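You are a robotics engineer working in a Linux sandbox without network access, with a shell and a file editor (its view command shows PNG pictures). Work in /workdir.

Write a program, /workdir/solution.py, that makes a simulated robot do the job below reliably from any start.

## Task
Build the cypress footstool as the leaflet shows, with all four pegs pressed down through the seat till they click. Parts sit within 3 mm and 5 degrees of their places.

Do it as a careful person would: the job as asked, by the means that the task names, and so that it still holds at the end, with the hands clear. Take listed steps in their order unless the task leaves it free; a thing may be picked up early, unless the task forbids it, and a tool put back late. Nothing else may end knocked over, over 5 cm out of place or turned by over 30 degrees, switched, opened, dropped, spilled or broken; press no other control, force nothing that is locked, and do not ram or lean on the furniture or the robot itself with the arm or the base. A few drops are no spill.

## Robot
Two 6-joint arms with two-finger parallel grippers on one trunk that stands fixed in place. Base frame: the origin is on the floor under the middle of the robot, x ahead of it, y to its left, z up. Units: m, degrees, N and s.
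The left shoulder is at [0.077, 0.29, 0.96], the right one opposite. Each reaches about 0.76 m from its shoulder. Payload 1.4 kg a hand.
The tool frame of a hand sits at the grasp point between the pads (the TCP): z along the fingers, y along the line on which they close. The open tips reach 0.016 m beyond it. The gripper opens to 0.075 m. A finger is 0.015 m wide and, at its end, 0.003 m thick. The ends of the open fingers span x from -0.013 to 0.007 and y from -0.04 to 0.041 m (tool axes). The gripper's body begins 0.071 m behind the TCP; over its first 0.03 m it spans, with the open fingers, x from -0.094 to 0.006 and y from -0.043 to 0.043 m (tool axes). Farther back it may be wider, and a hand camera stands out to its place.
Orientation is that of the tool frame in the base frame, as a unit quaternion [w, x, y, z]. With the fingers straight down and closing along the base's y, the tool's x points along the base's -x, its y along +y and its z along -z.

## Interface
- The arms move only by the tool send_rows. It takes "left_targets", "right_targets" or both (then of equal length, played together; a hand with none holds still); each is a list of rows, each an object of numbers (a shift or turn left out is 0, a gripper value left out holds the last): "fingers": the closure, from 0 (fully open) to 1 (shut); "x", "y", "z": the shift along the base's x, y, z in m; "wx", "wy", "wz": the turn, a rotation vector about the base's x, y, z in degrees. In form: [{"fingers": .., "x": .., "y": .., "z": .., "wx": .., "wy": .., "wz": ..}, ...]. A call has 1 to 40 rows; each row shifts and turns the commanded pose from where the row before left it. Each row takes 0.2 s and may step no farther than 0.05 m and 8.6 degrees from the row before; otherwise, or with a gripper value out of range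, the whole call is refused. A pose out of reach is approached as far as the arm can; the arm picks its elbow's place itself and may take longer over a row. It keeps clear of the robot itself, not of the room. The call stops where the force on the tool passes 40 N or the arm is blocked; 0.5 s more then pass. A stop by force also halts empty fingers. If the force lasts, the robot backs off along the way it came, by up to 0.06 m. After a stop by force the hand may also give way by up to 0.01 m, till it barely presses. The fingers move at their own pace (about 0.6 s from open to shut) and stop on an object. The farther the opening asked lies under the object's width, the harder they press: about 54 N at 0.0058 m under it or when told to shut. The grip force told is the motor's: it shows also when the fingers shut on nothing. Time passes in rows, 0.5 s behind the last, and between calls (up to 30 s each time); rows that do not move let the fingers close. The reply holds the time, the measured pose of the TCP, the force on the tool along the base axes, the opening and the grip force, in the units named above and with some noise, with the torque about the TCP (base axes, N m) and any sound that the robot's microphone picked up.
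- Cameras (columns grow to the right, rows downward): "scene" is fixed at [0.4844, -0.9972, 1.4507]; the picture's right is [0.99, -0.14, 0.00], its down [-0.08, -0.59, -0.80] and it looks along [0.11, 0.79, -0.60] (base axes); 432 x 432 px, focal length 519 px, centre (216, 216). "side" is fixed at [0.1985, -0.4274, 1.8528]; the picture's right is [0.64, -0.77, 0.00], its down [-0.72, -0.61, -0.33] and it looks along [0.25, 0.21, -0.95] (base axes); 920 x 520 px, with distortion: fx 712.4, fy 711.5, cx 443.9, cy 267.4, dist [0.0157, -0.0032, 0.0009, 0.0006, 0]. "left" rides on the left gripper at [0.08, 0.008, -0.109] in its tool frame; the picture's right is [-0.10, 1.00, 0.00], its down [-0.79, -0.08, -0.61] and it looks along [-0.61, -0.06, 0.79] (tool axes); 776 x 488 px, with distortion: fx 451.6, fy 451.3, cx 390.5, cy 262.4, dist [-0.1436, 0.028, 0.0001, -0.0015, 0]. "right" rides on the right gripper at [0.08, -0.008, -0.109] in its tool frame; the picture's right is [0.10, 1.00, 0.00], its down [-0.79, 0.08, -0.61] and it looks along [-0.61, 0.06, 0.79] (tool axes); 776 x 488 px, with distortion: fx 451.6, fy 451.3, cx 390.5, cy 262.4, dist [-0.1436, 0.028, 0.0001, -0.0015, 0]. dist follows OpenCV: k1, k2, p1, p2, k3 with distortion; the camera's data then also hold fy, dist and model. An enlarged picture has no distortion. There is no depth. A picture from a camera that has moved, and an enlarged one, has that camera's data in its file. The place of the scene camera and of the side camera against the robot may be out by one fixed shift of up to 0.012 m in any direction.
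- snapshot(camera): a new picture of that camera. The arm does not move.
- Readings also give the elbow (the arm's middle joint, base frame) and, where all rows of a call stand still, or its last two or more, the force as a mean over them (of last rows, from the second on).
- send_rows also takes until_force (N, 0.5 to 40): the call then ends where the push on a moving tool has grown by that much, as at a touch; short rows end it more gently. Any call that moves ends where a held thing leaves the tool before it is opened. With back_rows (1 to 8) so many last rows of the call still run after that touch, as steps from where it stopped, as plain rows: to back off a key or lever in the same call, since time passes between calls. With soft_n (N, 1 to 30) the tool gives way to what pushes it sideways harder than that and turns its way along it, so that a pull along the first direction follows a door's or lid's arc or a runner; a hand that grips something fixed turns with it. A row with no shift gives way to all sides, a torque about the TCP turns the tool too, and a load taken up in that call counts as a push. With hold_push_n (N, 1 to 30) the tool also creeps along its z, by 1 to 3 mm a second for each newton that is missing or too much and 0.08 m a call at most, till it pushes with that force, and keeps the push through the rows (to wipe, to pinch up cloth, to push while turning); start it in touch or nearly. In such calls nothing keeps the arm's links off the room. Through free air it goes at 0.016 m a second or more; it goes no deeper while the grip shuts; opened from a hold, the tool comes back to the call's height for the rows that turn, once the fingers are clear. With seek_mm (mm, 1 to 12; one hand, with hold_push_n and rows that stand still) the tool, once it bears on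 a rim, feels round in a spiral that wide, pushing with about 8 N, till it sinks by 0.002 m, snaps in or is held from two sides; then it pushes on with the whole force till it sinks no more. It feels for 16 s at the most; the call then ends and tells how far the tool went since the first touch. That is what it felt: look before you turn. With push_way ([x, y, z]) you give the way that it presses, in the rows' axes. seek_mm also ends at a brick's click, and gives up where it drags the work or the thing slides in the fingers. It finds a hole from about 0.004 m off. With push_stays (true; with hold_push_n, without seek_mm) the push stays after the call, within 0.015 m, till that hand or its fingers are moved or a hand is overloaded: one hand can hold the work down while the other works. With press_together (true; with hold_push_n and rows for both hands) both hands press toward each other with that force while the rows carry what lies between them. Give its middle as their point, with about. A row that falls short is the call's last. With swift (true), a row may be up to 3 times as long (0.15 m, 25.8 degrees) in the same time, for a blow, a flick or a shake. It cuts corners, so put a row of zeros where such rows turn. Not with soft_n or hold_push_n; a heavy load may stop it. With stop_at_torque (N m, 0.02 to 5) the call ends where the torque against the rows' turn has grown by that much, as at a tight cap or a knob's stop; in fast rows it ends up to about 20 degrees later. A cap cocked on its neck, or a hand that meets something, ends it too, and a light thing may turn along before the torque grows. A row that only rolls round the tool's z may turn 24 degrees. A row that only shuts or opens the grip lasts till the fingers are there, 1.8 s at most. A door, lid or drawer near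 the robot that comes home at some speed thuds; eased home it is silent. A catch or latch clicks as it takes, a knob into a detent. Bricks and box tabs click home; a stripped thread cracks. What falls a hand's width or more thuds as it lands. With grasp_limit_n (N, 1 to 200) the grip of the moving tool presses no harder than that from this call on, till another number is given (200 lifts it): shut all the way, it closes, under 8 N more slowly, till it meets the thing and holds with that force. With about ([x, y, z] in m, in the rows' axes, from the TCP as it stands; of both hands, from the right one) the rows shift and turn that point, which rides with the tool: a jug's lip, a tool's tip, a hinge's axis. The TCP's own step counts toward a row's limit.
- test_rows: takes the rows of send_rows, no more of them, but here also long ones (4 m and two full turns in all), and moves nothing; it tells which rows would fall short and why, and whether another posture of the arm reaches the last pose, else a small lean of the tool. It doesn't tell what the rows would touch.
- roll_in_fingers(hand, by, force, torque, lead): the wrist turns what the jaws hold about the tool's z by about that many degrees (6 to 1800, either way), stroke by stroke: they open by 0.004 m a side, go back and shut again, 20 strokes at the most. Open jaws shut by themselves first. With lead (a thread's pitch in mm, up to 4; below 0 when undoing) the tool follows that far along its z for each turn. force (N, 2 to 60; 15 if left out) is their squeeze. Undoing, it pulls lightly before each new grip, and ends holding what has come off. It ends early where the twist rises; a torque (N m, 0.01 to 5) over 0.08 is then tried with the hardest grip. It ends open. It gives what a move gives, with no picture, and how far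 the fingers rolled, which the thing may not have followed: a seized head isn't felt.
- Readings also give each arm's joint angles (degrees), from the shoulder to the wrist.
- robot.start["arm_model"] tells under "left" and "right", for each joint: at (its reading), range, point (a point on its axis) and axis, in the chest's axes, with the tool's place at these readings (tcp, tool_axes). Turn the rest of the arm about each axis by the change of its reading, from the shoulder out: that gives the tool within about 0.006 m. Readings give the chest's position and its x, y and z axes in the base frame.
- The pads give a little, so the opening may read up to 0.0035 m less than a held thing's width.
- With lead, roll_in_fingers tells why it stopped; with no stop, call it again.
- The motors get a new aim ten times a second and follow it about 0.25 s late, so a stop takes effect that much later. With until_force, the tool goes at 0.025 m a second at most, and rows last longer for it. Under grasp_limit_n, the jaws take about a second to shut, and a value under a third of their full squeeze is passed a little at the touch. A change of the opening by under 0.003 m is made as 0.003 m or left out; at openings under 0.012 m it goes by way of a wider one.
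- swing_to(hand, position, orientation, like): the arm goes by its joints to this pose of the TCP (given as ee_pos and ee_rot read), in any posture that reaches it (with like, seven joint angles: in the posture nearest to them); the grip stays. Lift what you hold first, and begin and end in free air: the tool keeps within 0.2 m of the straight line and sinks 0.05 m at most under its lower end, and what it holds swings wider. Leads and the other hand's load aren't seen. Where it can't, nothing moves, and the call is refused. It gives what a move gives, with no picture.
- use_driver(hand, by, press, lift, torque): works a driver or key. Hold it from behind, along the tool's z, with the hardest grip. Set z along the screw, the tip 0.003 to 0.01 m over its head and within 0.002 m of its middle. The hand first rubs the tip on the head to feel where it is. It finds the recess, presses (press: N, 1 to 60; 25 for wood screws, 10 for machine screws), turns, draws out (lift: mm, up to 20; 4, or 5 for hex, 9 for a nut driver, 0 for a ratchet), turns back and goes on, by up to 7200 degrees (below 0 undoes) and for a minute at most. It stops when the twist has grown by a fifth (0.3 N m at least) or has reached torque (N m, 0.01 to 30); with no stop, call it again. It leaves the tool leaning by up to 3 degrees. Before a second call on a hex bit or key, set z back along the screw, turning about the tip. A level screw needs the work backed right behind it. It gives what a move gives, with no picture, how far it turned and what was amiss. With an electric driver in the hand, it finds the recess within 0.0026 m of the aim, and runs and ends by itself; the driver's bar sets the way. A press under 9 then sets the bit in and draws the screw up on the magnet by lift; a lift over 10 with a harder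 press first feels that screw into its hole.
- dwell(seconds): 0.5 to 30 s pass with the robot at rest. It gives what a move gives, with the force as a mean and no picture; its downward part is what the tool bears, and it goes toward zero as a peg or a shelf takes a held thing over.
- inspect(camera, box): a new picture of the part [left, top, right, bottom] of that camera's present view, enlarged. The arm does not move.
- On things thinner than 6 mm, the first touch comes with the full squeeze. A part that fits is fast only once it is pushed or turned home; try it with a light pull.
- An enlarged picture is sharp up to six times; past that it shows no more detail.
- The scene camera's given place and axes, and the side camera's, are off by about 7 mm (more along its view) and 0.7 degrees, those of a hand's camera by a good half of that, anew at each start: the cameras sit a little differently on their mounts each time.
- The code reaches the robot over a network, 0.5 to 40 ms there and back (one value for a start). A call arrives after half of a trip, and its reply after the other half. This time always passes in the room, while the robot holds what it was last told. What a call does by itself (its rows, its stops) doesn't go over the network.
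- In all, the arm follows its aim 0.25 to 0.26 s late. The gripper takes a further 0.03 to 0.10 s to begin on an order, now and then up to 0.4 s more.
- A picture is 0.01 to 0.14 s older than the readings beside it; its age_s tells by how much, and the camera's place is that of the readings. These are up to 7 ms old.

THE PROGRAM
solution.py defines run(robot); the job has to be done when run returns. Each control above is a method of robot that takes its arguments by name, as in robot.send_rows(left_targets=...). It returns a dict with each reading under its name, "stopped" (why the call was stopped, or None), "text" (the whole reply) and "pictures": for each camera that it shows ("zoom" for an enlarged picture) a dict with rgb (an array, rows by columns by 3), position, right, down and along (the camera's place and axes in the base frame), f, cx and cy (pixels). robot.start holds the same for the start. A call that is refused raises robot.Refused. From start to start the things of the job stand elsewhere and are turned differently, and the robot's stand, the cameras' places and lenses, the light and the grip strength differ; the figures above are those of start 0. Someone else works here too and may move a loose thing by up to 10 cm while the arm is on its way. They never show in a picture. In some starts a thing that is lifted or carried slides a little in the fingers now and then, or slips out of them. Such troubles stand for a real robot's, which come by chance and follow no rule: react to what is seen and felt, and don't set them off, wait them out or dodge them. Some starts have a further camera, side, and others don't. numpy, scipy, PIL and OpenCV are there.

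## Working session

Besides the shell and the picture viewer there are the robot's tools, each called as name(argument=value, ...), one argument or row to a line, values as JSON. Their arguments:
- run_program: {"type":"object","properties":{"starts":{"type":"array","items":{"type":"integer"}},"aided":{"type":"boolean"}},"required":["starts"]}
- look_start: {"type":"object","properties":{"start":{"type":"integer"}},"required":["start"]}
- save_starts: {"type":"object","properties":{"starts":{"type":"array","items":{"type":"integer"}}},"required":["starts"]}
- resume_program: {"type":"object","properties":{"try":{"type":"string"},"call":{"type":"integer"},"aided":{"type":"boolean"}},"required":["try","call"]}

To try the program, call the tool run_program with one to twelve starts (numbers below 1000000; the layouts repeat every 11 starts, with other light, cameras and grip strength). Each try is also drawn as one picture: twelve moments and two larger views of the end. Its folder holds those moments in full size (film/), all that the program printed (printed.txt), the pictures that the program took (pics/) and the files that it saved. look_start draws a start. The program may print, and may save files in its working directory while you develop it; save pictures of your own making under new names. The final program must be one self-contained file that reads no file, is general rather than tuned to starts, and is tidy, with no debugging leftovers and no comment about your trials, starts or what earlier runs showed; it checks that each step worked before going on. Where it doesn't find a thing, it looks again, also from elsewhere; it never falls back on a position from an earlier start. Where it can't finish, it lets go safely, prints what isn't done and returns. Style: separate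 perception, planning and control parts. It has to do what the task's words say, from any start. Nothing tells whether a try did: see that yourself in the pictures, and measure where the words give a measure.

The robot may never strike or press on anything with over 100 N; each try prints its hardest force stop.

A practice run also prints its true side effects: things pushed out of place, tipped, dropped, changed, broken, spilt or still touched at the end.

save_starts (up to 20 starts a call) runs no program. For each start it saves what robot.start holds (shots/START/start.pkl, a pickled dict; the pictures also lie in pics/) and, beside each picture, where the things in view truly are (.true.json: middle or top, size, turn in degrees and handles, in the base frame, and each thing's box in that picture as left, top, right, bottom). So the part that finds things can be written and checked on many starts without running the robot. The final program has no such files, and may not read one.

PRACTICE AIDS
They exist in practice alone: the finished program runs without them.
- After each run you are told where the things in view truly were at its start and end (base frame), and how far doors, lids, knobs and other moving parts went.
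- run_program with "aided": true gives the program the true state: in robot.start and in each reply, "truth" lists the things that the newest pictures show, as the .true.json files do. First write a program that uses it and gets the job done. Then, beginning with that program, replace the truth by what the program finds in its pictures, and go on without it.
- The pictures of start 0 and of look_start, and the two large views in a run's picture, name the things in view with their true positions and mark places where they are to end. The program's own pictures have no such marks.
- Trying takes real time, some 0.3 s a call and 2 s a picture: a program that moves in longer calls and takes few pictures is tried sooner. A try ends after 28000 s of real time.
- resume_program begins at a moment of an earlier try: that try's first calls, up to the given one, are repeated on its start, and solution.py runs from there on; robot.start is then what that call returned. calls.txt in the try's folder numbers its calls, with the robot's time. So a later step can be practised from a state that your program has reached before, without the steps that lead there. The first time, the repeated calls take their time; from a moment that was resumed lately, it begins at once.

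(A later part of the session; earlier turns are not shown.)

```bash
cd /workdir && cat src/g1_space.py src/g2_moves.py
```

```text
# ======================================================================================
# Planning, first part: room to move, ways through it, and grips.
# ======================================================================================

AMPLE = 0.03  # clearances are not told apart beyond this
RIGHTING = 4.0  # the cost of the grips that serve to stand a fallen board up
LEAST_ROOM, EASY_ROOM = 4.0, 16.0  # degrees to the end of a joint's range


def clearances(points, obstacles):
    """How far each point is from the nearest of some (shape, pose) pairs, up to twice what is ample."""
    columns = np.ascontiguousarray(points.reshape(-1, 3).T)
    squares = np.full(columns.shape[1], (2 * AMPLE) ** 2)
    if len(obstacles) and len(squares):
        corners = spread_over(np.array([where for _, where in obstacles]), np.array([shape.corners for shape, _ in obstacles]))
        lows, highs = corners.min(1) - 2 * AMPLE, corners.max(1) + 2 * AMPLE
        for k in np.flatnonzero(((lows < columns.max(1)) & (highs > columns.min(1))).all(1)):
            shape, where = obstacles[k]
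            near = np.flatnonzero(((columns > lows[k, :, None]) & (columns < highs[k, :, None])).all(0))
            local = where[:3, :3].T @ (columns[:, near] - where[:3, 3:])
            outside = np.maximum(np.maximum(shape.boxes[:, 0, :, None] - local, local - shape.boxes[:, 1, :, None]), 0)
            squares[near] = np.minimum(squares[near], (outside ** 2).sum(1).min(0))
    return np.sqrt(squares).reshape(points.shape[:-1])


@cache
def hand_skin(opening):
    """Points on a hand, in the tool frame, and the room that each needs."""
    groups = [(lump_points(finger_lumps(opening), 0.011), 0.003), (lump_points(palm_lumps(opening), 0.02), 0.007),
              (lump_points(CAMERA_LUMPS + MOTOR_LUMPS, 0.026), 0.008)]
    return np.vstack([points for points, _ in groups]), np.concatenate([np.full(len(points), room) for points, room in groups])


@cache
def outer_skin(shape):
    return lump_points([box_lump(shape.low, shape.high)], 0.014)


HAND_CORNERS = np.array([(x, side * y, z) for x, y, z in ((0.108, 0.02, -0.107), (0.008, 0.04, -0.058), (-0.096, 0.04, -0.058))
                         for side in (-1, 1)])
ARM_SKINS = {link: lump_points([ARM_LUMPS[link]], 0.05) for link in (2, 3)}
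HAND_BLOCK = Shape([[(-0.096, -0.06, -0.2), (0.01, 0.06, FINGER_REACH)], [(0.0, -0.02, -0.14), (0.108, 0.02, -0.107)]])
ARM_BLOCKS = {link: Shape([[corners[0, 0, 0], corners[1, 1, 1]]]) for link, corners in ARM_LUMPS.items()}


def arm_obstacles(arm, joints=None):
    links = arm.links(joints)
    return [(HAND_BLOCK, links[-1])] + [(block, links[link]) for link, block in ARM_BLOCKS.items()]


def link_clearances(links, obstacles):
    """The clearance of the forearm and the wrist, for each of some postures."""
    points = np.concatenate([spread_over(links[link], skin) for link, skin in ARM_SKINS.items()], -2)
    return clearances(points, obstacles).min(-1) - 0.01


def arm_clearance(arm, tools, opening, obstacles):
    """The least clearance of an arm with its tool at these poses. The fingers may touch the table."""
    skin, room = hand_skin(opening)
    points = spread_over(np.asarray(tools), skin)
    above = np.where(room > 0.005, points[..., 2] - TABLE - room, np.where(points[..., 2] < TABLE - 0.001, -1, AMPLE))
    least = min(np.minimum(clearances(points, obstacles) - room, above).min(), AMPLE)
    return least if least < 0 else min(least, link_clearances(arm.links(arm.solve(tools)), obstacles).min())


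def reach_costs(arm, tools):
    """Nothing for poses that the arm reaches with ease, infinite for those that it does not reach."""
    joints = arm.solve(tools)
    room = arm.room(joints)
    return np.where(room < LEAST_ROOM, np.inf, 0.5 * np.clip(1 - room / EASY_ROOM, 0, 1) + 0.3 * arm.failures_near(joints) ** 2)


class WayFinder:
    """Finds ways through the joints' space on which an arm keeps clear, and its load stays low over the bare table."""

    def __init__(self, arm, goal, obstacles, table, opening):
        self.arm, self.obstacles, self.table = arm, obstacles, table
        self.skin, self.room = hand_skin(round(opening, 3))
        self.probes = np.vstack([HAND_CORNERS, Z * FINGER_REACH])
        if arm.load is not None:
            load = carry(arm.in_hand, outer_skin(arm.load.shape))
            self.probes = np.vstack([self.probes, load[-8:], load[:-8:len(load) // 10]])
            self.skin, self.room = np.vstack([self.skin, load]), np.r_[self.room, np.full(len(load), 0.002)]
        self.ends = np.array([arm.joints, goal])
        self.end_tools = arm.links(self.ends)[-1]
        self.end_gaps = self._clearance(self.ends)

    def search(self):
        """The corners of the way, as joint readings; None if there is none."""
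        if self.arm.load is None and self._passable(*self.ends, 0.025):
            return self.ends[1:]
        corners = self._corners()
        for wanted in (0.025, 0.014, 0.006):
            stops = np.vstack([self.ends, corners[self._is_clear(corners, wanted)][:90]])
            costs, passed = self._costs(stops), set()
            for _ in range(700):
                lengths, before = dijkstra(costs, indices=1, return_predecessors=True)
                if np.isinf(lengths[0]):
                    break
                way = [0]
                while way[-1] != 1:
                    way.append(before[way[-1]])
                for first, second in zip(way, way[1:]):
                    if (first, second) not in passed and not self._passable(stops[first], stops[second], wanted):
                        costs[first, second] = costs[second, first] = np.inf
                        break
                    passed.add((first, second))
                else:
                    return stops[way[1:]]
        return None

    def _corners(self):
        """Joint readings over both ends, and in pairs, one low and one high, scattered between them."""
        chance, count = np.random.default_rng(len(self.arm.failures)), 200
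        over = [raised(tool, height) for height in (0.015, 0.035, 0.07, 0.12, 0.17) for tool in self.end_tools]
        shares = chance.uniform(-0.1, 1.1, (count, 1))
        joints = self.ends[0] + (shares + chance.uniform(-0.3, 0.8, (count, 1))).clip(0, 1) * (self.ends[1] - self.ends[0])
        if self.arm.load is None or self.arm.load.shape is PEG:
            joints[:, 3:] += chance.normal(size=(count, 3)) * [12, 5, 15] * chance.uniform(-1, 1.5, (count, 1)).clip(0)
        tools = np.repeat(self.arm.links(joints)[-1][:, None], 2, 1)
        first, last = self.end_tools[:, :3, 3]
        places = (first + shares * (last - first))[:, :2] + chance.normal(size=(count, 2)) * chance.uniform(0.01, 0.12, (count, 1))
        low, high = sorted((first[2], last[2]))
        tools[:, :, :2, 3] = places[:, None]
        tools[:, :, 2, 3] = [low, high] + chance.uniform(size=(count, 2)) ** 2 * [0.08, max(0.95 - high, 0) + 0.1]
        if self.arm.load is not None:
            tools = tools[np.argsort(self._harm(tools).sum(1) * chance.uniform(size=count))]
        tools = tools.reshape(-1, 4, 4)
        return self.arm.solve(np.vstack([over, tools[np.abs(tools[:, 1, 3]) < 0.58]]))

    def _costs(self, stops):
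        """What each straight stretch costs: its length, weighed by the harm that a slip would do on it and by its risk of being blocked."""
        first, second = np.triu_indices(len(stops), 1)
        shares = np.array([0.1, 0.3, 0.5, 0.7, 0.9])[:, None, None]
        tools = self.arm.links(stops[first] + shares * (stops[second] - stops[first]))[-1]
        probes = spread_over(tools, self.probes)
        weights = 1 + 30 * (np.minimum(clearances(probes, self.obstacles), probes[..., 2] - TABLE) < 0.012).any((0, 2))
        if self.arm.load is not None:
            weights = weights * self._harm(tools).mean(0)
        costs = np.zeros((len(stops), len(stops)))
        costs[first, second] = weights * np.linalg.norm((stops[first] - stops[second]) * [1, 1, 1, 0.6, 0.6, 0.4], axis=1) + 6
        return costs + costs.T

    def _harm(self, tools):
        """How bad it would be if the load fell from these poses: it scatters with height, and may hit parts or leave the table."""
        shape, poses = self.arm.load.shape, tools @ self.arm.in_hand
        corners = spread_over(poses, shape.corners)
        height = (corners[..., 2].min(-1) - TABLE).clip(0)
        lost = self.table.brink(corners[..., 0].min(-1), height) * (1 - 0.65 * poses[..., 2, 2] ** 8)
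        points = np.concatenate([corners[..., ::3, :], corners.mean(-2, keepdims=True)], -2)
        points[..., 2] = TABLE + 0.01
        shadows = [(other, pose(where[:3, :3], (*where[:2, 3], TABLE))) for other, where in self.obstacles
                   if (other is STOOL if shape is PEG else isinstance(other, Board))]
        over = clearances(points, shadows).min(-1) < 0.005
        harm = 100 * lost * (1 - 0.6 * over) if shape is PEG else 60 * lost + 3 * over
        return harm + (height / 0.05).clip(0.5) + 8 * ~self.table.holds(corners, -0.01)

    def _clearance(self, joints):
        links = self.arm.links(joints)
        points = spread_over(links[-1], self.skin)
        gaps = (np.minimum(clearances(points, self.obstacles), points[..., 2] - TABLE) - self.room).min(-1)
        return np.minimum(gaps, link_clearances(links, self.obstacles))

    def _is_clear(self, joints, wanted):
        """Near the ends, no more clearance is asked for than these have."""
        clear = self.arm.room(joints) >= min(1.0, *self.arm.room(self.ends) - 1)
        if clear.any():
            places = self.arm.links(joints[clear])[-1][:, None, :3, 3]
            allowed = (self.end_gaps - 0.002 + 6 * wanted * np.linalg.norm(places - self.end_tools[:, :3, 3], axis=2)).min(1)
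            clear[clear] = self._clearance(joints[clear]) >= np.minimum(allowed, wanted)
        return clear

    def _passable(self, first, second, wanted):
        joints = np.linspace(first, second, int(np.abs(second - first).max() / 2) + 3)
        return all(self._is_clear(joints[2::5], wanted)) and all(self._is_clear(joints, wanted))


def camera_aimed(place, target, above_axis=8.0):
    """The tool pose at a place from which its camera has a target a little above the picture's middle."""
    facing = heading(np.subtract(target, place))
    tool = pose(pointing(facing), place)
    for _ in range(3):
        tool = pose(pointing(facing, angle_between(target - carry(tool, HAND_CAMERA), -Z) + above_axis - CAMERA_LEAN), place)
    return tool


def arm_points(arm, joints):
    """The middle of the forearm, the wrist and the TCP."""
    links = arm.links(joints)
    return np.stack([links[2] @ shift(0.12), links[3], links[-1]], -3)[..., :3, 3]


def choose_lookout(arm, target, sight_lines, busy=()):
    """Joint readings at which an idle arm looks at a target, and leaves these lines of sight and these places free."""
    side = SIDES[arm.hand]
    places = [(x, side * y, z) for x, y in ((0.23, 0.3), (0.25, 0.38), (0.27, 0.47), (0.21, 0.46), (0.18, 0.51)) for z in (1.0, 1.06, 1.12)]
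    aimed = [camera_aimed(place, target) for place in places]
    tools = aimed + [pose(turn(Z, side * 20) @ tool[:3, :3], tool[:3, 3]) for tool in aimed] + [pose(pointing(0), place) for place in places]
    lines = np.array([np.linspace(*line, 40) for line in sight_lines])
    options = []
    for joints, askance in zip(arm.solve(tools), np.repeat((0.0, 0.1, 0.6), len(places))):
        if arm.room(joints) >= LEAST_ROOM:
            blocked = (clearances(lines, arm_obstacles(arm, joints)).min(1) < 0.015).mean()
            gaps = np.linalg.norm(arm_points(arm, joints)[:, None] - np.reshape(busy, (-1, 3)), axis=2).min(1, initial=1.0)
            options.append((blocked + 6 * (0.3 - gaps).clip(0).sum() + askance + np.abs(joints - arm.joints).sum() / 1500, joints))
    return min(options, key=lambda option: option[0])[1]


def choose_viewpoint(arm, target, obstacles, low=False):
    """Joint readings at which a hand's camera looks closely at a spot on the table; None if there are none."""
    outward = heading(target - [SWING_AXIS[0], SIDES[arm.hand] * SWING_AXIS[1], 0])
    stands = itertools.product((0.06, 0.09), (0.14, 0.18)) if low else itertools.product((0.2, 0.24, 0.16), (0.06, 0.12, 0.18))
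    for (height, away), aside in itertools.product(stands, (0, 25, -25, 50, -50, 75, -75)):
        tool = camera_aimed(target + Z * height - away * turn(Z, outward + aside)[:, 0], target)
        if arm.room(arm.solve(tool)) >= LEAST_ROOM and arm_clearance(arm, [tool], FULL_OPENING, obstacles) > 0.02:
            return arm.solve(tool)
    return None


def choose_retreat(arm, obstacles):
    """The pose to which a hand can go straight that leaves the table the farthest below it."""
    tool, options = arm.tool.pose, []
    inward = unit(np.array([SWING_AXIS[0], SIDES[arm.hand] * SWING_AXIS[1], tool[2, 3]]) - tool[:3, 3])
    least = min(arm_clearance(arm, [tool], round(arm.opening, 3), obstacles), 0.008) - 0.002
    for way, length in itertools.product((Z, Z + 0.5 * inward, Z - tool[:3, 2], Z - 0.5 * inward), (0.16, 0.12, 0.08, 0.04)):
        tools = np.array([shift(*way / way[2] * length * share) @ tool for share in np.linspace(0.1, 1, 10)])
        if tools[-1, 2, 3] < 1.0 and arm.room(arm.solve(tools)).min() > 0:
            if arm_clearance(arm, tools, round(arm.opening, 3), obstacles) >= least:
                options.append((length - 0.01 * norm(way[:2]), tools[-1]))
    return max(options, key=lambda option: option[0], default=(0, tool))[1]


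def choose_vantage(arm, body, grip, obstacles):
    """A pose from which to see a peg from above before taking it at a slant; None if the grip needs none or has none."""
    hover = grip.hover(body.pose)
    if body.shape is PEG and hover[2, 0] < -0.4:
        for degrees, height in itertools.product((30, 20, 10), (0.03, 0.015, 0.05)):
            tool = shift(*body.middle + Z * height) @ pose(turn(hover[:3, 1], degrees)) @ shift(*-body.middle) @ hover
            if arm.room(arm.solve(tool)) >= LEAST_ROOM and arm_clearance(arm, [tool], grip.opening, obstacles) > 0.012:
                return tool
    return None


@dataclass
class Grip:
    tool: np.ndarray  # in the part's frame
    width: float
    opening: float
    back_off: float  # along the fingers, till they are well clear of the part
    cost: float

    def hover(self, where):
        return where @ self.tool @ shift(z=-self.back_off)


def pinches(shape, tip, up, closing, width, opening, depth, leans, cost=0.0):
    """Grips from above with the fingers' lowest corner at tip, this deep under the part's top, camera on either side."""
    grips = []
    for side, lean in itertools.product((1, -1), leans):
        rotation = np.c_[np.cross(side * closing, -up), side * closing, -up] @ turn(Y, -lean)
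        place = tip + up * 0.007 * abs(math.sin(math.radians(lean))) - rotation[:, 2] * FINGER_REACH
        awkward = max(lean - 15, -lean, 0) / 70
< truncated lines 263-510 >
..., sites, [(body.shape, layout[body])]) < 0.015)
        ranked = []
        for k in np.argsort(costs):
            if not np.isfinite(costs[k]) or len(ranked) == 30:
                break
            if all(norm(sites[k, :2, 3] - site[:2, 3]) > 0.035 or abs(wrap(yaw_of(sites[k]) - yaw_of(site), 180)) > 20 for site, _ in ranked):
                order = list(zip(legs, LEG_PLACES[::-1] if pairings[:, k].argmin() else LEG_PLACES))
                ranked.append((sites[k], sorted(order, key=lambda pair: norm((layout[pair[0]] - sites[k] @ pair[1])[:2, 3]))))
        return ranked

    def plan(self, layout, site, steps):
        """Yields the moves that finish the stool: first those that make room, then the steps in their order."""
        layout, steps = dict(layout), list(steps)
        for k, step in enumerate(steps):
            if self._in_the_way(layout, site, step.body, steps[:k]):
                yield from self._done(layout, self._set_aside(layout, site, step, steps[:k]))
        while steps:
            choices = [(step, self._direct(layout, site, step)) for step in (steps if steps[0].body.shape is PEG else steps[:1])]
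            for step, move in sorted(choices, key=lambda pair: pair[1].cost if pair[1] else np.inf):
                moves, trial = [], dict(layout)
                for _ in range(3):
                    cost = move.cost if move else np.inf
                    if cost < 1.4 + HAND_OVER or not (detour := self._detour(trial, site, step, [], cost)):
                        break
                    moves += self._done(trial, detour)
                    move = self._direct(trial, site, step)
                if move:
                    break
            else:
                raise NoPlan(f"no hand can bring the {NAMES[step.body.shape]} to its place")
            yield from self._done(layout, moves + [move])
            steps = [Step(other.body, [place for place in other.places if place is not move.place]) for other in steps if other is not step]

    def handiest_turn(self, layout, peg):
        """A peg on end is the same from all sides: its pose, turned so that a hand takes it most easily."""
        options = [layout[peg] @ pose(turn(Z, yaw)) for yaw in range(0, 360, 20)]
        return min(options, key=lambda where: min(self._taking(arm, {**layout, peg: where}, peg).min() for arm in self.arms))

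    def uncover(self, layout, stool, step):
        """A slide of the stool over the table, to where a peg that lies under it or against it can be put in."""
        where, others = layout[stool], standing(layout, stool, step.body)
        takes = np.array([self._taking(arm, layout, stool) for arm in self.arms]) + grip_tables(STOOL)[2]
        for length, way in itertools.product((0.03, 0.06, 0.09, 0.13), (90, 270, 60, 120, 240, 300, 0, 180)):
            swept = np.array([where @ shift(*turn(Z, way)[:, 0] * length * share) for share in np.linspace(0.1, 1, 10)])
            costs = takes + [grip_reach(arm, STOOL, swept[4::5], LIFT).max(0) for arm in self.arms]
            brushed = clearances(step.body.corners, [(STOOL, passed) for passed in swept[2:]]).min() < 0.001
            if np.isinf(costs).all() or brushed or floor_gaps(STOOL, swept, others).min() < 0.005 \
                    or not self.table.holds(footprints(STOOL, swept[-1:]), 0.02)[0]:
                continue
            goal, moved = swept[-1], {**layout, stool: swept[-1]}
            try:
                *_, last = self.plan(moved, goal, [step])
                self.plan_press(moved, step.body, goal @ last.place)
            except NoPlan:
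                continue
            best, cost = cheapest(costs, lambda arm, grip: grip_crowding(self.arms[arm], GRIPS[STOOL][grip], goal, others))
            if best:
                return Move(self.arms[best[0]], stool, GRIPS[STOOL][best[1]], goal, cost)
        raise NoPlan("a peg lies where no hand can take it")

    def plan_press(self, layout, peg, hole):
        """The way to press a peg home that is the most upright and loads the wrist the least."""
        options = []
        for arm, facing, lean in itertools.product(self.arms, range(0, 360, 15), (0, 6, 12, 18, 24, 30, -8)):
            rotation, tip = pointing(facing, lean), np.array([0.0045 * np.clip(lean / 10, -1, 1), 0, FINGER_REACH])
            tools = np.array([pose(rotation, carry(hole, Z * height) - rotation @ tip) for height in (0.0, PEG_LONG)])
            cost = reach_costs(arm, tools).max() + abs(lean) / 40
            if np.isfinite(cost):
                joints = arm.solve(tools[0])
                cost += norm(joint_give(arm.hand, joints, tip, -4 * Z)[3:]) + np.abs(joints - arm.joints).sum() / 900
            options.append((cost, tools, Press(arm, peg, rotation, tip)))
        obstacles = standing(layout, peg)
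        best, _ = cheapest(np.array([option[0] for option in options]),
                           lambda k: crowding(arm_clearance(options[k][2].arm, raised(options[k][1], 0.016), 0.0, obstacles)))
        if best is None:
            raise NoPlan("no hand can press a peg home")
        return options[best[0]][2]

    @staticmethod
    def _done(layout, moves):
        for move in moves:
            yield move
            layout[move.body] = move.goal

    @staticmethod
    def _built(site, steps):
        """The parts that these steps will have added to the stool."""
        return [(step.body.shape, site @ step.places[0]) for step in steps if step.body.shape is not PEG]

    def _in_the_way(self, layout, site, body, earlier):
        """Whether a body lies where earlier steps put their parts, or could not be taken once they have."""
        built = self._built(site, earlier)
        if not built:
            return False
        shadows = [(shape, pose(where[:3, :3], (*where[:2, 3], TABLE))) for shape, where in built]
        if floor_gaps(body.shape, [layout[body]], shadows)[0] < 0.008:
            return True
        later = {other: where for other, where in layout.items() if other.shape not in GRIPS or other is body}
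        return all(np.isinf(self._taking(arm, later, body, built)).all() for arm in self.arms) and \
            any(np.isfinite(self._taking(arm, later, body)).any() for arm in self.arms)

    def _taking(self, arm, layout, body, more=(), slanted=False):
        """For each grip, the cost of taking a body from where it is."""
        grips, where = GRIPS[body.shape], layout[body]
        costs = grip_reach(arm, body.shape, [where], LIFT)[0]
        obstacles = standing(layout, body) + list(more)
        if body.shape is PEG and where[2, 3] > TABLE + PEG_THICK:
            where = raised(where, 0.008)
        for k in np.flatnonzero(np.isfinite(costs)):
            upends = abs(grips[k].tool[2, 2]) > 0.6
            costs[k] += grip_crowding(arm, grips[k], where, obstacles) if upends or not slanted else np.inf
        return costs

    @staticmethod
    def _putting(arm, site, step, obstacles):
        """For each grip, the cost of putting a part into the stool."""
        shape, goals = step.body.shape, [goal for _, goal in step.goals(site)]
        return [cheapest(costs, lambda goal: grip_crowding(arm, grip, goals[goal], obstacles), 12)[1]
                for grip, costs in zip(GRIPS[shape], grip_reach(arm, shape, goals, RISE[shape]).T)]

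    def _direct(self, layout, site, step):
        """The best move that takes a part straight into the stool, if there is one."""
        body, grips = step.body, GRIPS[step.body.shape]
        numbers, goals = zip(*step.goals(site))
        obstacles = standing(layout, body)
        puts = np.array([grip_reach(arm, body.shape, goals, RISE[body.shape]) for arm in self.arms])
        takes = np.array([self._taking(arm, layout, body) if np.isfinite(put).any() else put[0] for arm, put in zip(self.arms, puts)])
        costs = puts + takes[:, None] + grip_tables(body.shape)[2] + 1
        best, cost = cheapest(costs, lambda arm, goal, grip: grip_crowding(self.arms[arm], grips[grip], goals[goal], obstacles))
        return best and Move(self.arms[best[0]], body, grips[best[2]], goals[best[1]], cost, step.places[numbers[best[1]]])

    def _set_aside(self, layout, site, step, earlier):
        moves = self._detour(layout, site, step, self._built(site, earlier), np.inf)
        if not moves:
            raise NoPlan(f"the {NAMES[step.body.shape]} cannot be moved out of the way")
        return moves

    def _spots(self, shape, fallen):
        """Poses on the table at which a part may be put down, and what each grip costs each arm there."""
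        if (shape, fallen) not in self.spots:
            rests = [turn(Y, 90)] if shape is PEG else [np.eye(3)]
            if fallen:
                rests += [rotation for rest in FALLEN[shape] for rotation in (rest[:3, :3], rest[:3, :3].T)]
            rests = [shift(*-(rest @ shape.middle) * [1, 1, 0]) @ levelled(shape, pose(rest)) for rest in rests]
            grid = itertools.product(np.arange(0.28, 0.62, 0.025), np.arange(-0.45, 0.46, 0.03 + 0.015 * fallen), range(0, 360, 20))
            spots = (np.array([upright(x, y, 0, yaw) for x, y, yaw in grid])[:, None] @ np.array(rests)).reshape(-1, 4, 4)
            spots = spots[self.table.holds(footprints(shape, spots), 0.03 if shape is PEG else 0.01)]
            self.spots[shape, fallen] = spots, np.array([grip_reach(arm, shape, spots, LIFT) for arm in self.arms])
        return self.spots[shape, fallen]

    def _detour(self, layout, site, step, built, limit):
        """Moves that leave a part where a hand can take it straight into the stool, once these parts are built."""
        body, grips = step.body, GRIPS[step.body.shape]
        grip_costs = grip_tables(body.shape)[2]
        takes = np.array([self._taking(arm, layout, body) for arm in self.arms]) + grip_costs / 2
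        if body.shape is SEAT and np.isinf(takes).all():
            return self._draw_near(layout, site, step, built)
        others = standing(layout, body)
        puts = np.array([self._putting(arm, site, step, built or others) for arm in self.arms]) + grip_costs
        fallen = bool(body.shape is not PEG and layout[body][2, 2] < 0.9)
        spots, reach = self._spots(body.shape, fallen)
        usable = np.flatnonzero(np.isfinite(reach + takes[:, None]).any((0, 2)) & np.isfinite(reach + puts[:, None]).any((0, 2)) | fallen)
        gaps = floor_gaps(body.shape, spots[usable], others + built + [(STOOL_ROOM, site)])
        spots, reach, gaps = spots[usable[gaps > 0.015]], reach[:, usable[gaps > 0.015]], gaps[gaps > 0.015]
        if len(spots) == 0:
            return []
        for _ in range(2 * fallen):
            onward = (reach + puts[:, None]).min((0, 2)) + HAND_OVER
            puts = np.minimum(puts, (reach + onward[:, None]).min(1) + grip_costs / 2)
        downs, ups = reach + takes[:, None], 2 * reach + puts[:, None]
        for options, obstacles in ((ups, others + built), (downs, others)):
            spot, grip = np.nonzero(np.isfinite(options).any(0))
            blocked = clearances(spread_over(spots[spot] @ grip_tables(body.shape)[0][grip], HAND_CORNERS), obstacles).min(1) < 0.012
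            options[:, spot[blocked], grip[blocked]] = np.inf
        costs = downs.min((0, 2)) + ups.min((0, 2)) + 12 * np.maximum(0.045 - gaps, 0)
        costs += 0.5 * np.linalg.norm(spots[:, :2, 3] - layout[body][:2, 3], axis=1)
        costs += (body.shape is PEG) * self._edge_costs(spots[:, 0, 3] - PEG_LONG / 2, 0.06)
        chosen = {}

        def crowding_at(spot):
            extra = 0
            for options, obstacles, weight in ((ups, others + built, 2), (downs, others, 1)):
                chosen[spot], cost = cheapest(options[:, spot], lambda arm, k: weight * grip_crowding(self.arms[arm], grips[k], spots[spot], obstacles), 6)
                extra += cost - options[:, spot].min()
                if np.isinf(extra):
                    break
            return extra

        best, cost = cheapest(costs, crowding_at, 40)
        if best is None or cost + HAND_OVER + 1 >= limit:
            return []
        arm, grip = chosen[best[0]]
        return [Move(self.arms[arm], body, grips[grip], spots[best[0]], HAND_OVER + downs[arm, best[0], grip])]

    def _draw_near(self, layout, site, step, built):
        """Moves that drag the seat to where it can be gripped, after taking away the pegs that lie in its way."""
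        seat, where = step.body, layout[step.body]
        options = []
        for arm, (hook, way) in itertools.product(self.arms, seat_hooks()):
            for length in (0.06, 0.09, 0.12, 0.15):
                goal = where @ shift(*way * length)
                tools = np.array([where @ hook, shift(z=0.03) @ where @ hook, goal @ hook, shift(z=0.03) @ goal @ hook])
                options.append((reach_costs(arm, tools).max() + 3 * length - hook[2, 2], arm, hook, way * length, goal))
        for cost, arm, hook, pull, goal in sorted((option for option in options if np.isfinite(option[0])), key=lambda option: option[0]):
            if (grip_reach(arm, SEAT, [goal], LIFT)[0] + grip_tables(SEAT)[2]).min() > 0.75:
                continue
            swept = [(SEAT, between(where, goal, share)) for share in (0.35, 0.7, 1.0)]
            blocking = [body for body in layout if body is not seat and floor_gaps(body.shape, [layout[body]], swept)[0] < 0.006]
            if any(body.shape is not PEG for body in blocking) or floor_gaps(SEAT, [goal], built)[0] < 0.02:
                continue
            if arm_clearance(arm, [where @ hook, goal @ hook], 0.0, standing(layout, seat)) < EASY_CLEARANCE:
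                continue
            moves, cleared = [], dict(layout)
            for peg in blocking:
                moves += self._detour(cleared, site, Step(peg, HOLE_PLACES), [(STOOL_ROOM, site), *swept], np.inf)
                cleared.update({move.body: move.goal for move in moves})
            if len(moves) == len(blocking):
                return moves + [Drag(arm, seat, hook, pull, goal, cost)]
        return []


@cache
def seat_hooks():
    """Poses of shut fingers in a slot of the seat, each with a way in which they can draw it."""
    hooks = []
    skin, room = hand_skin(0.0)
    slants = [(lean, 0) for lean in (0, 15, 30, 40)] + [(0, side * roll) for roll in (15, 30, 40) for side in (-1, 1)]
    for side, facing, (lean, roll) in itertools.product((-1, 1), range(0, 360, 30), slants):
        rotation = pointing(facing, lean, roll)
        tips = skin @ rotation.T
        tips = tips[tips[:, 2] < tips[:, 2].min() + 0.015]
        middle = (tips.min(0) + tips.max(0)) / 2
        for x, way in ((0.0, side * Y), (-0.02, -X), (0.02, X)):
            hook = pose(rotation, (x - middle[0], side * (SLOT_INNER + SLOT_OUTER) / 2 - middle[1], SEAT_THICK - 0.012 - tips[:, 2].min()))
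            if rotation[:, 2] @ way < 0.1 and (clearances(carry(hook, skin), [(SEAT, np.eye(4))]) >= room).all():
                hooks.append((hook, way))
    return hooks
```

```bash
cd /workdir && sed -n 255,301p src/g1_space.py; sed -n 1,215p src/g2_moves.py
```

```text
def pinches(shape, tip, up, closing, width, opening, depth, leans, cost=0.0):
    """Grips from above with the fingers' lowest corner at tip, this deep under the part's top, camera on either side."""
    grips = []
    for side, lean in itertools.product((1, -1), leans):
        rotation = np.c_[np.cross(side * closing, -up), side * closing, -up] @ turn(Y, -lean)
        place = tip + up * 0.007 * abs(math.sin(math.radians(lean))) - rotation[:, 2] * FINGER_REACH
        awkward = max(lean - 15, -lean, 0) / 70
        grip = Grip(pose(rotation, place), width, opening, (depth + 0.022) / math.cos(math.radians(lean)), cost + awkward)
        skin, room = hand_skin(opening)
        if (clearances(carry(grip.tool, skin), [(shape, np.eye(4))]) >= room).all():
            grips.append(grip)
    return grips


def make_grips():
    leans = (-12, 0, 12, 22, 32, 40)
    leg = pinches(LEG, Z * (LEG_HIGH - 0.046), Z, X, LEG_THICK, 0.055, 0.046, leans)
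    for y in (-0.04, 0.04):
        leg += pinches(LEG, Y * y + Z * (LEG_HIGH - 0.034), Z, X, LEG_THICK, 0.055, 0.034, leans, 0.35)
    for side in (-1, 1):
        horn, width = Y * side * (LEG_WIDE + LEG_NOTCH) / 4 + Z * LEG_HIGH, (LEG_WIDE - LEG_NOTCH) / 2
        for up in (X, -X):
            leg += pinches(LEG, horn - Z * 0.012 - up * 0.008, up, Y, width, 0.07, 0.019, (0, 15, 28), RIGHTING)
            slanted = pinches(LEG, horn - Z * 0.02 - up * 0.008, up, Y, width, 0.07, 0.019, (45,), RIGHTING)
            leg += [grip for grip in slanted if grip.tool[2, 2] < 0]
    leg += [grip for up in (Y, -Y) for grip in pinches(LEG, up * 0.02 + Z * 0.08, up, X, LEG_THICK, 0.055, 0.05, (0, 45), RIGHTING)]
    rail = [grip for up in (Y, -Y) for grip in pinches(RAIL, Z * RAIL_HIGH / 2 - up * 0.007, up, Z, RAIL_HIGH, 0.062, 0.016,
                                                       (0, 15, 28, 45), RIGHTING)]
    for x in (0, -0.025, 0.025, -0.05, 0.05):
        rail += pinches(RAIL, X * x + Z * (RAIL_HIGH - 0.026), Z, Y, RAIL_THICK, 0.05, 0.026, leans, 6 * abs(x))
    seat = []
    for x in (0, -0.012, 0.012, -0.024, 0.024):
        seat += pinches(SEAT, X * x + Z * 0.004, Z, Y, 2 * SLOT_INNER, 0.055, 0.018, leans, 10 * abs(x))
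    bottom = X * (PEG_THICK / 2 - 0.0003)
    peg = []
    for opening, cost in ((0.032, 0.0), (0.022, 0.2)):
        peg += pinches(PEG, bottom, -X, Y, PEG_THICK, opening, PEG_THICK, (0, 15, 28), cost)
        for end in (-1, 1):
            slanted = pinches(PEG, bottom + Z * end * 0.008, -X, Y, PEG_THICK, opening, PEG_THICK, (45,), cost - 0.4)
            peg += [grip for grip in slanted if grip.tool[2, 2] * end < 0]
    peg += pinches(PEG, bottom, -X, Z, PEG_LONG, 0.058, PEG_THICK, (0, 15, 28, 38), 0.4)
    stool = [Grip(SEAT_PLACE @ grip.tool, grip.width, grip.opening, grip.back_off, grip.cost) for grip in seat[:len(seat) // 5]]
    return {LEG: leg, RAIL: rail, SEAT: seat, PEG: peg, STOOL: stool}


GRIPS = make_grips()
# ======================================================================================
# Planning, second part: where to build, and which hand takes what where.
# A layout maps bodies to poses; a site is the pose of the finished stool.
# ======================================================================================

STOOL_ROOM = Shape([(STOOL.low, STOOL.high)])
PEG_STARTED = 0.011  # how deep a peg is put into its hole before it is let go
PEG_POSES = np.array([upright(0, 0, PEG_LONG / 2 - PEG_STARTED, yaw) @ pose(turn(X, flip)) for yaw in range(0, 360, 15) for flip in (0, 180)])
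LEG_FIT, PART_FIT = (0.0014, 0.8), (0.0025, 2.0)  # m and degrees by which the second leg and other boards may be off
LIFT = 0.022
RISE = {LEG: LIFT, RAIL: 0.064, SEAT: 0.03, PEG: 0.028}  # how far above its place in the stool a part is first brought
LEAST_CLEARANCE, EASY_CLEARANCE = 0.001, 0.012
HAND_OVER = 1.2  # the cost of putting a thing down and taking it again


@dataclass
class Step:
    """A part that still has to go into the stool, with the places (in the stool's frame) that would do."""

    body: Body
    places: list

    def goals(self, site):
        """Pairs of a place's number and a pose of the part there."""
        ways = PEG_POSES if self.body.shape is PEG else [np.eye(4), HALF_TURN]
        return [(k, site @ place @ way) for k, place in enumerate(self.places) for way in ways]


@dataclass
class Move:
    """One arm takes a body to a goal: into the stool if place is given, else to a spot on the table."""

    arm: Arm
    body: Body
    grip: Grip
    goal: np.ndarray
    cost: float
    place: np.ndarray = None

    def tools(self):
        return [self.grip.hover(self.body.pose), self.grip.hover(self.goal), self.goal @ self.grip.tool]


@dataclass
class Drag:
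    """One arm hooks its shut fingers into a slot of the seat and draws it over the table."""

    arm: Arm
    body: Body
    hook: np.ndarray  # the tool in the seat's frame
    pull: np.ndarray  # in the seat's frame
    goal: np.ndarray
    cost: float

    def tools(self):
        return [self.body.pose @ self.hook, self.goal @ self.hook]


@dataclass
class Press:
    """One arm pushes a peg home with its shut fingers."""

    arm: Arm
    body: Body
    rotation: np.ndarray
    tip: np.ndarray  # the point of the tool that bears on the peg


class NoPlan(Exception):
    pass


def standing(layout, *without):
    return [(body.shape, where) for body, where in layout.items() if body not in without]


def crowding(clearance):
    return np.inf if clearance < LEAST_CLEARANCE else 0.5 * max(0.0, 1 - clearance / EASY_CLEARANCE)


@cache
def grip_tables(shape):
    grips = GRIPS[shape]
    return (np.array([grip.tool for grip in grips]), np.array([grip.hover(np.eye(4)) for grip in grips]),
            np.array([grip.cost for grip in grips]))


def grip_reach(arm, shape, poses, rise):
    """For each pose of a part and each grip, the cost of reaching it there, over it and lifted."""
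    tools, hovers, _ = grip_tables(shape)
    poses = np.asarray(poses)
    costs = np.full((len(poses), len(tools)), np.inf)
    at, grip = np.nonzero(poses[:, 2, :3] @ tools[:, :3, 2].T < -0.6)
    worst = np.zeros(len(at))
    for frames, lift in ((tools, rise), (hovers, 0.0), (tools, 0.0)):
        reached = poses[at] @ frames[grip]
        reached[:, 2, 3] += lift
        worst = np.maximum(worst, reach_costs(arm, reached))
        at, grip, worst = (column[np.isfinite(worst)] for column in (at, grip, worst))
    costs[at, grip] = worst
    return costs


def grip_crowding(arm, grip, where, obstacles):
    return crowding(arm_clearance(arm, [where @ grip.tool, grip.hover(where)], grip.opening, obstacles))


def cheapest(costs, extra, tries=60):
    """The index and sum for which costs plus a slowly computed extra is least; (None, infinity) if there is none."""
    best, least = None, np.inf
    for flat in np.argsort(costs, axis=None)[:tries]:
        index = np.unravel_index(flat, costs.shape)
        if costs[index] >= least:
            break
        total = costs[index] + extra(*index)
        if total < least:
            best, least = index, total
    return best, least


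def footprints(shape, poses):
    """Points over the outline of a part, on the table, for each of its poses."""
    poses, shares = np.asarray(poses), np.linspace(0, 1, 12)[:, None]
    loops = shape.corners[[[0, 1, 3, 2, 0], [0, 1, 5, 4, 0], [0, 2, 6, 4, 0]]]
    outlines = np.array([np.vstack([a + shares * (b - a) for a, b in zip(loop, loop[1:])]) for loop in loops])
    points = spread_over(poses, outlines[np.abs(poses[:, 2, :3]).argmax(1)])
    points[..., 2] = TABLE + 0.004
    return points


def floor_gaps(shape, poses, obstacles):
    """How far a part at each pose stands from the nearest of the obstacles."""
    poses = np.asarray(poses)
    gaps = clearances(footprints(shape, poses), obstacles).min(1)
    for other, where in obstacles:
        if other is PEG:
            local = np.einsum("nij,ni->nj", poses[:, :3, :3], where[:3, 3] - poses[:, :3, 3])
            gaps[((local > shape.low - 0.01) & (local < shape.high + 0.01)).all(1)] = 0
    return gaps


class Planner:
    def __init__(self, arms, table):
        self.arms, self.table = arms, table
        self.spots = {}

    def _edge_costs(self, x, height):
        """What it costs to hold a peg this high and this near to the table's edge, where it would be lost if it slipped."""
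        return 2.5 * self.table.brink(x, height)

    def _site_costs(self, sites):
        """The cost of holes that lie near the table's edge, or too far out for a hand to press from straight above."""
        holes = (sites[:, None] @ HOLE_PLACES)[..., :2, 3]
        stretch = np.hypot(holes[..., 0] - SWING_AXIS[0], np.abs(holes[..., 1]) - SWING_AXIS[1])
        return (12 * (stretch - 0.48).clip(0) + self._edge_costs(holes[..., 0], STOOL.high[2])).sum(1)

    def choose_site(self, layout, parts):
        """The site that needs the fewest and easiest moves, and the legs in the order in which to place them."""
        legs, rail, seat, pegs = parts
        grid = itertools.product(np.arange(0.3, 0.58, 0.02), np.arange(-0.4, 0.41, 0.025), range(0, 180, 15))
        sites = [upright(x, y, TABLE, yaw) for x, y, yaw in grid]
        sites += [layout[leg] @ place for leg in legs if layout[leg][2, 2] > 0.99 for place in LEG_PLACES]
        sites = np.array(sites)
        fixtures = [(body.shape, where) for body, where in layout.items() if body.shape not in GRIPS]
        sites = sites[self.table.holds(footprints(STOOL, sites), 0.005) & (floor_gaps(STOOL, sites, fixtures) > 0.015)]
        ranked = self._rank(layout, parts, sites)
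        outcomes = []
        for site, order in ranked[:30]:
            steps = [Step(leg, [place]) for leg, place in order] + [Step(rail, [RAIL_PLACE]), Step(seat, [SEAT_PLACE])]
            steps = [step for step in steps if not is_at(layout[step.body], site @ step.places[0], *LEG_FIT)]
            try:
                moves = list(self.plan(layout, site, steps + [Step(peg, HOLE_PLACES) for peg in pegs]))
            except NoPlan:
                continue
            outcomes.append((sum(move.cost for move in moves) + self._site_costs(site[None])[0], site, order))
            if len(outcomes) == 5:
                break
        if not outcomes:
            raise NoPlan("there is no place to build that the arms can serve")
        return min(outcomes, key=lambda outcome: outcome[0])[1:]

    def _rank(self, layout, parts, sites):
        """Sites that differ from each other, with the legs' places, by a rough cost that looks at reach alone."""
        legs, rail, seat, pegs = parts
        holes = np.stack([[grip_reach(arm, PEG, (sites[:, None] @ hole @ PEG_POSES[::2]).reshape(-1, 4, 4), RISE[PEG])
                           .reshape(len(sites), -1).min(1) for arm in self.arms] for hole in HOLE_PLACES])
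        served = np.isfinite(holes.min(1)).all(0)
        sites, holes = sites[served], holes[..., served]
        if len(sites) == 0:
            return []
        takes = [[self._taking(arm, layout, peg, slanted=True).min() for arm in self.arms] for peg in pegs]
        takes = np.minimum(takes, HAND_OVER + 0.2)
        costs = self._site_costs(sites)
        costs += np.min([sum((holes[k] + take[:, None]).min(0) for k, take in zip(order, takes))
                        for order in itertools.permutations(range(4), len(pegs))], 0)

        def rough(body, place):
            takes = np.array([self._taking(arm, layout, body) for arm in self.arms])
            puts = np.array([np.minimum(*[grip_reach(arm, body.shape, sites @ place @ way, RISE[body.shape])
                                          for way in (np.eye(4), HALF_TURN)]) for arm in self.arms])
            puts = puts + grip_tables(body.shape)[2]
            cost = np.minimum((puts + takes[:, None]).min((0, 2)), puts.min((0, 2)) + min(takes.min(), 1.0) + HAND_OVER) + 1
            return np.where([is_at(layout[body], site @ place, *LEG_FIT) for site in sites] if body in legs else False, 0, cost)

        by_leg = np.array([[rough(leg, place) for place in LEG_PLACES] for leg in legs])
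        pairings = np.array([by_leg[0, 0] + by_leg[1, 1], by_leg[0, 1] + by_leg[1, 0]])
        costs += pairings.min(0) + rough(rail, RAIL_PLACE) + rough(seat, SEAT_PLACE)
        for body in [rail, seat, *pegs]:
            costs += HAND_OVER * (floor_gaps(STOOL, sites, [(body.shape, layout[body])]) < 0.015)
        ranked = []
        for k in np.argsort(costs):
            if not np.isfinite(costs[k]) or len(ranked) == 30:
                break
            if all(norm(sites[k, :2, 3] - site[:2, 3]) > 0.035 or abs(wrap(yaw_of(sites[k]) - yaw_of(site), 180)) > 20 for site, _ in ranked):
                order = list(zip(legs, LEG_PLACES[::-1] if pairings[:, k].argmin() else LEG_PLACES))
```

```bash
cd /workdir && cat src/j_job.py src/z_main.py src/g3_stool.py; cat dev/t35.py
```

```text
# ======================================================================================
# The job.
# ======================================================================================

MOST_STEPS, MOST_TROUBLES = 70, 16
TABLE_POINTS = np.array([(x, y, TABLE) for x in (0.35, 0.5, 0.65) for y in (-0.4, -0.2, 0, 0.2, 0.4)])


class Stuck(Exception):
    """The job cannot be finished."""


class Job:
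    def __init__(self, robot):
        self.robot = robot
        self.arms = [Arm(hand, robot.start) for hand in SIDES]
        self.eyes = Eyes(robot, self.arms)
        self.hands = Hands(robot, self.arms, self.eyes)
        self.planner = self.progress = None
        self.working = None  # the arm that is making a move
        self.unsettled = True  # whether the table must be surveyed before the next step
        self.last_places = []  # where things were last known to be that have gone missing
        self.troubles = self.dead_ends = self.searches = 0

    def run(self):
        for _ in range(MOST_STEPS):
            try:
                if not self.step():
                    return
                self.dead_ends = 0
            except (Mishap, NoPlan) as trouble:
                self.note(trouble)

    def note(self, trouble):
        print(f"Looking again: {trouble}.")
        self.unsettled = True
        self.troubles += 1
        if isinstance(trouble, Dropped):
            self.last_places.append(trouble.body.middle)
            self.eyes.bodies.remove(trouble.body)
        elif isinstance(trouble, NoPlan):
            self.dead_ends += 1
            if self.progress and self.progress.stool is None and len(self.progress.built) < 3:
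                self.progress = None
        elif self.working is not None:
            self.working.failures.append(self.working.joints)
        if self.troubles > MOST_TROUBLES or self.dead_ends > 2:
            raise Stuck(str(trouble))

    def step(self):
        """Makes the next move; False if none is left."""
        surveyed, self.working = self.unsettled, None
        if self.unsettled:
            self.recover()
        self.review()
        progress = self.progress
        if len(progress.pressed) == len(HOLE_PLACES):
            return False
        for number, peg in progress.filling(self.eyes.all(PEG)).items():
            self.press(number, peg)
            return True
        move = self.next_move()
        arm, body = move.arm, move.body
        self.hands.make_way(arm, move.tools())
        if not surveyed:
            self.glance(self.hands.other(arm))
        self.working = arm
        if isinstance(move, Drag):
            self.hands.drag(move)
            return True
        if body.shape is STOOL:
            self.hands.shove(move)
            return True
        self.hands.take(arm, body, move.grip)
        built = [progress.stool] if progress.stool else list(progress.built)
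        if move.place is None or not built:
            self.hands.put_down(arm, move.goal)
        else:
            in_stool = inverse(progress.site) @ move.goal
            self.hands.fit_in(arm, lambda: progress.frame(body.shape) @ in_stool, built)
        return True

    def layout(self):
        return {body: body.pose for body in self.eyes.solids()}

    def review(self):
        """Works out how far the stool has come, choosing its place first if it has none."""
        eyes = self.eyes
        if self.progress is None or self.progress.is_void(eyes.bodies):
            parts = eyes.all(LEG), *eyes.all(RAIL), *eyes.all(SEAT), eyes.all(PEG)
            self.progress = Progress(*self.planner.choose_site(self.layout(), parts))
        progress = self.progress
        if STOOL not in eyes.kit:
            progress.review(eyes.bodies)
            if len(progress.built) < 4:
                return
            for body in progress.built:
                eyes.retire(body)
            eyes.kit[STOOL] = 1
            eyes.add(Body(STOOL, levelled(STOOL, body.pose @ inverse(SEAT_PLACE))), SURVEYED)
        progress.stool, = eyes.all(STOOL)
        progress.site = progress.frame(PEG)

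    def next_move(self):
        progress = self.progress
        steps = progress.steps(self.eyes.bodies)
        if not steps:
            raise NoPlan("a peg is missing")
        for peg in self.eyes.all(PEG):
            if on_end(peg.pose):
                peg.pose = self.planner.handiest_turn(self.layout(), peg)
        try:
            return next(self.planner.plan(self.layout(), progress.site, steps))
        except NoPlan:
            if len(progress.pressed) < 2:
                raise
            turned = inverse(progress.stool.pose) @ progress.site
            return self.planner.uncover(self.layout(), progress.stool, Step(steps[0].body, [turned @ place for place in steps[0].places]))

    def press(self, number, peg):
        progress = self.progress
        move = self.planner.plan_press(self.layout(), peg, progress.holes()[number])
        self.hands.make_way(move.arm, [pose(move.rotation, peg.middle)])
        self.working = move.arm
        if not self.hands.press(move, lambda: progress.holes()[number], progress.stool):
            raise Mishap("a peg did not click")
        progress.pressed.add(number)
        self.eyes.retire(peg)

    def trusted(self):
        """The boards that the one on top of them vouches for."""
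        built = list(self.progress.built) if self.progress else []
        return built[:2] if len(built) > 2 and built[2] in self.eyes.bodies else []

    def glance(self, idle_arm):
        """Checks that nothing has been moved since the last step."""
        views = [self.eyes.view(camera) for camera in (self.eyes.fixed[0], self.eyes.on_hand[idle_arm])]
        for body in self.eyes.misplaced(views, self.trusted()):
            raise Mishap(f"the {NAMES[body.shape]} is not where it was")

    def recover(self):
        """Clears the hands away, finds where everything is, and puts back what a hand still holds."""
        for arm in self.arms:
            self.hands.withdraw(arm)
        self.survey()
        for arm in self.arms:
            if arm.load is not None:
                self.hands.put_down(arm, arm.origin)
        if set(self.eyes.missing()) - {BLOCK}:
            self.search()
        for shape in set(self.eyes.missing()) - {BLOCK, PEG}:
            raise NoPlan(f"the {NAMES[shape]} is not to be seen")
        self.planner = Planner(self.arms, self.eyes.table)
        self.unsettled = False

    def survey(self):
        eyes = self.eyes
        for arm in self.arms:
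            if arm.load is None:
                self.rest(arm)
        views = [eyes.view(camera) for camera in eyes.fixed]
        for camera in eyes.on_hand.values():
            picture = eyes.picture(camera)
            if eyes.table is None:
                camera.calibrate([picture, self.robot.start["pictures"][camera.name]])
            views.append(eyes.view(camera, picture))
        known = list(eyes.bodies)
        for body in known:
            eyes.unsure(body, SURVEYED)
        eyes.take_stock(views, self.trusted() + [arm.load for arm in self.arms])
        self.last_places += [body.middle for body in known if body not in eyes.bodies]

    def search(self):
        """Takes a hand's camera over the table, and down beside the stool, till nothing is missing."""
        eyes = self.eyes
        self.searches += 1
        targets = [(np.r_[place[:2], TABLE], False) for place in self.last_places[::-1][:2]]
        if self.searches <= 3:
            targets += [(point, False) for point in TABLE_POINTS if point[0] != 0.5]
            targets += [(stool.pose[:3, 3], True) for stool in eyes.all(STOOL)]
        for target, low in targets:
            for arm in sorted(self.arms, key=lambda arm: -SIDES[arm.hand] * target[1]):
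                self.hands.park(self.hands.other(arm), target, [target], [target])
                joints = choose_viewpoint(arm, target, self.hands.obstacles(arm), low)
                if joints is not None:
                    self.hands.travel(arm, joints)
                    eyes.take_stock([eyes.view(eyes.on_hand[arm])], eyes.bodies[:])
                    if not set(eyes.missing()) - {BLOCK}:
                        return
                    if not low:
                        break

    def leave(self):
        """Lets go of whatever is held, and takes the hands away."""
        for arm in self.arms:
            for action in (self.hands.set_free, self.hands.withdraw, self.rest):
                try:
                    action(arm)
                except Mishap as trouble:
                    print(f"While clearing away: {trouble}.")

    def rest(self, arm):
        self.hands.park(arm, np.array([0.47, SIDES[arm.hand] * 0.2, TABLE]), TABLE_POINTS + 0.02 * Z)

    def report(self):
        progress = self.progress
        boards = 0 if progress is None else 4 if progress.stool else len(progress.built)
        pegs = len(progress.pressed) if progress else 0
        undone = ["the first leg", "the second leg", "the rail", "the seat"][boards:] + [f"{4 - pegs} of the 4 pegs"] * (pegs < 4)
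        print("Not done: " + ", ".join(undone) + "." if undone else "The stool is built, and all four pegs have clicked home.")
def run(robot):
    job = Job(robot)
    try:
        job.run()
    except Stuck as reason:
        print(f"Giving up: {reason}.")
    job.leave()
    job.report()
# ======================================================================================
# Planning, third part: how far the stool has come.
# ======================================================================================

SEAT_FIT = 0.0018  # how far the holes of the seat may be from those of the legs


def laid_over(start, points, targets):
    """The upright pose near start that brings points (in its frame) nearest to their targets."""
    points = carry(start, points)
    here, there = points - points.mean(0), targets - targets.mean(0)
    yaw = heading([(here * there)[:, :2].sum(), np.cross(here, there)[:, 2].sum()])
    return upright(*targets.mean(0)[:2], 0, yaw) @ shift(*-points.mean(0)[:2]) @ start


def peg_depth(peg, hole):
    """How far a peg's lower end is down a hole; None if it does not stand in it."""
    local = inverse(hole) @ peg.pose
    depth = PEG_LONG / 2 - local[2, 3]
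    return depth if abs(local[2, 2]) > 0.93 and norm(local[:2, 3]) < 0.005 and -0.001 < depth < 0.05 else None


class Progress:
    """Where the stool is built, and what is in it so far."""

    def __init__(self, site, order):
        self.site, self.order = site, order
        self.built = {}  # the boards that are in, with their places
        self.stool = None  # the four boards as one body, once they are all in
        self.pressed = set()  # the numbers of the holes whose pegs are home

    def is_void(self, bodies):
        """Whether the legs for which this site was chosen have been lost from sight before one of them stood on it."""
        return self.stool is None and not any(leg in bodies for leg in self.built) and any(leg not in bodies for leg, _ in self.order)

    def frame(self, shape):
        """The stool's frame as it matters to the next part of this shape."""
        if self.stool is not None:
            return facing_like(self.stool.pose, self.site)
        poses, places = [facing_like(body.pose, self.site) for body in self.built][:2], list(self.built.values())[:2]
        if len(poses) < 2:
            return levelled(LEG, poses[0]) @ inverse(places[0]) if poses else self.site
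        half_span = 0.01 if shape is RAIL else HOLE_SPAN / 2
        marks = np.array([(0, side * half_span, LEG_HIGH) for side in (-1, 1)])
        return laid_over(self.site, *(np.vstack([carry(where, marks) for where in frames]) for frames in (places, poses)))

    def review(self, bodies):
        """Finds which boards are in their places."""
        legs = [(body, place) for body in [*self.built, *bodies] for place in LEG_PLACES
                if body in bodies and body.shape is LEG and is_at(body.pose, self.site @ place, 0.012, 5) and body.pose[2, 2] > 0.999]
        self.built = dict(legs[:1])
        bridged = any(body.shape is RAIL and body.middle[2] > TABLE + 0.09 and body.pose[2, 2] > 0.9 for body in bodies)
        for shape, fit in ((LEG, PART_FIT if bridged else LEG_FIT), (RAIL, PART_FIT), (SEAT, (SEAT_FIT, 1.5))) * bool(legs):
            step = self._next_board(bodies, shape)
            if not step or not is_at(step.body.pose, self.frame(shape) @ step.places[0], *fit):
                break
            self.built[step.body] = step.places[0]
        self.site = levelled(STOOL, self.frame(SEAT))

    def _next_board(self, bodies, shape):
        places = {LEG: [place for place in LEG_PLACES if not any(place is used for used in self.built.values())],
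                  RAIL: [RAIL_PLACE], SEAT: [SEAT_PLACE]}[shape]
        return next((Step(body, places) for body in bodies if body.shape is shape and body not in self.built), None)

    def holes(self):
        return [self.frame(PEG) @ place for place in HOLE_PLACES]

    def filling(self, pegs):
        """Which loose peg stands in which hole, by the hole's number."""
        return {k: peg for k, hole in enumerate(self.holes()) for peg in pegs if k not in self.pressed and peg_depth(peg, hole) is not None}

    def steps(self, bodies):
        """What is still to be put in, in the leaflet's order."""
        free = [place for k, place in enumerate(HOLE_PLACES) if k not in self.pressed]
        pegs = [Step(body, free) for body in bodies if body.shape is PEG]
        if self.stool is not None:
            return pegs
        legs = [Step(leg, [place]) for leg, place in self.order] if not self.built else [self._next_board(bodies, LEG)]
        return [step for step in legs + [self._next_board(bodies, shape) for shape in (RAIL, SEAT)] if step] + pegs
from off import *
from plan1 import describe
d=rundir(sys.argv[1])
for c in sys.argv[2:]:
    job,_=load_state(f'{d}/ck/move{c}.pkl',None); Dbg.job=job; job.review(); P=job.planner; lay=job.layout(); pr=job.progress
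    print(c,fmt(pr.site),pr.pressed,[ (NAMES.get(b.shape),fmt(b.pose)) for b in lay if b.shape is PEG],[(a.hand,len(a.failures)) for a in job.arms])
    steps=pr.steps(job.eyes.bodies)
    for st in steps:
        goals=[g for _,g in st.goals(pr.site)]
        for arm in job.arms:
            puts=grip_reach(arm,PEG,goals,RISE[PEG]); ok=np.argwhere(np.isfinite(puts))
            cr=[puts[g,k]+grip_crowding(arm,GRIPS[PEG][k],goals[g],standing(lay,st.body)) for g,k in ok]
            print(' ',arm.hand,len(ok),'puts',np.sort(puts[np.isfinite(puts)])[:4].round(2),'crowd',np.sort(cr)[:4].round(2),'takes',P._taking(arm,lay,st.body).round(1))
        m=P._direct(lay,pr.site,st); print('  direct',m and describe(m))
    try: print([describe(m) for m in P.plan(lay,pr.site,steps)])
    except NoPlan as e: print(e)
```

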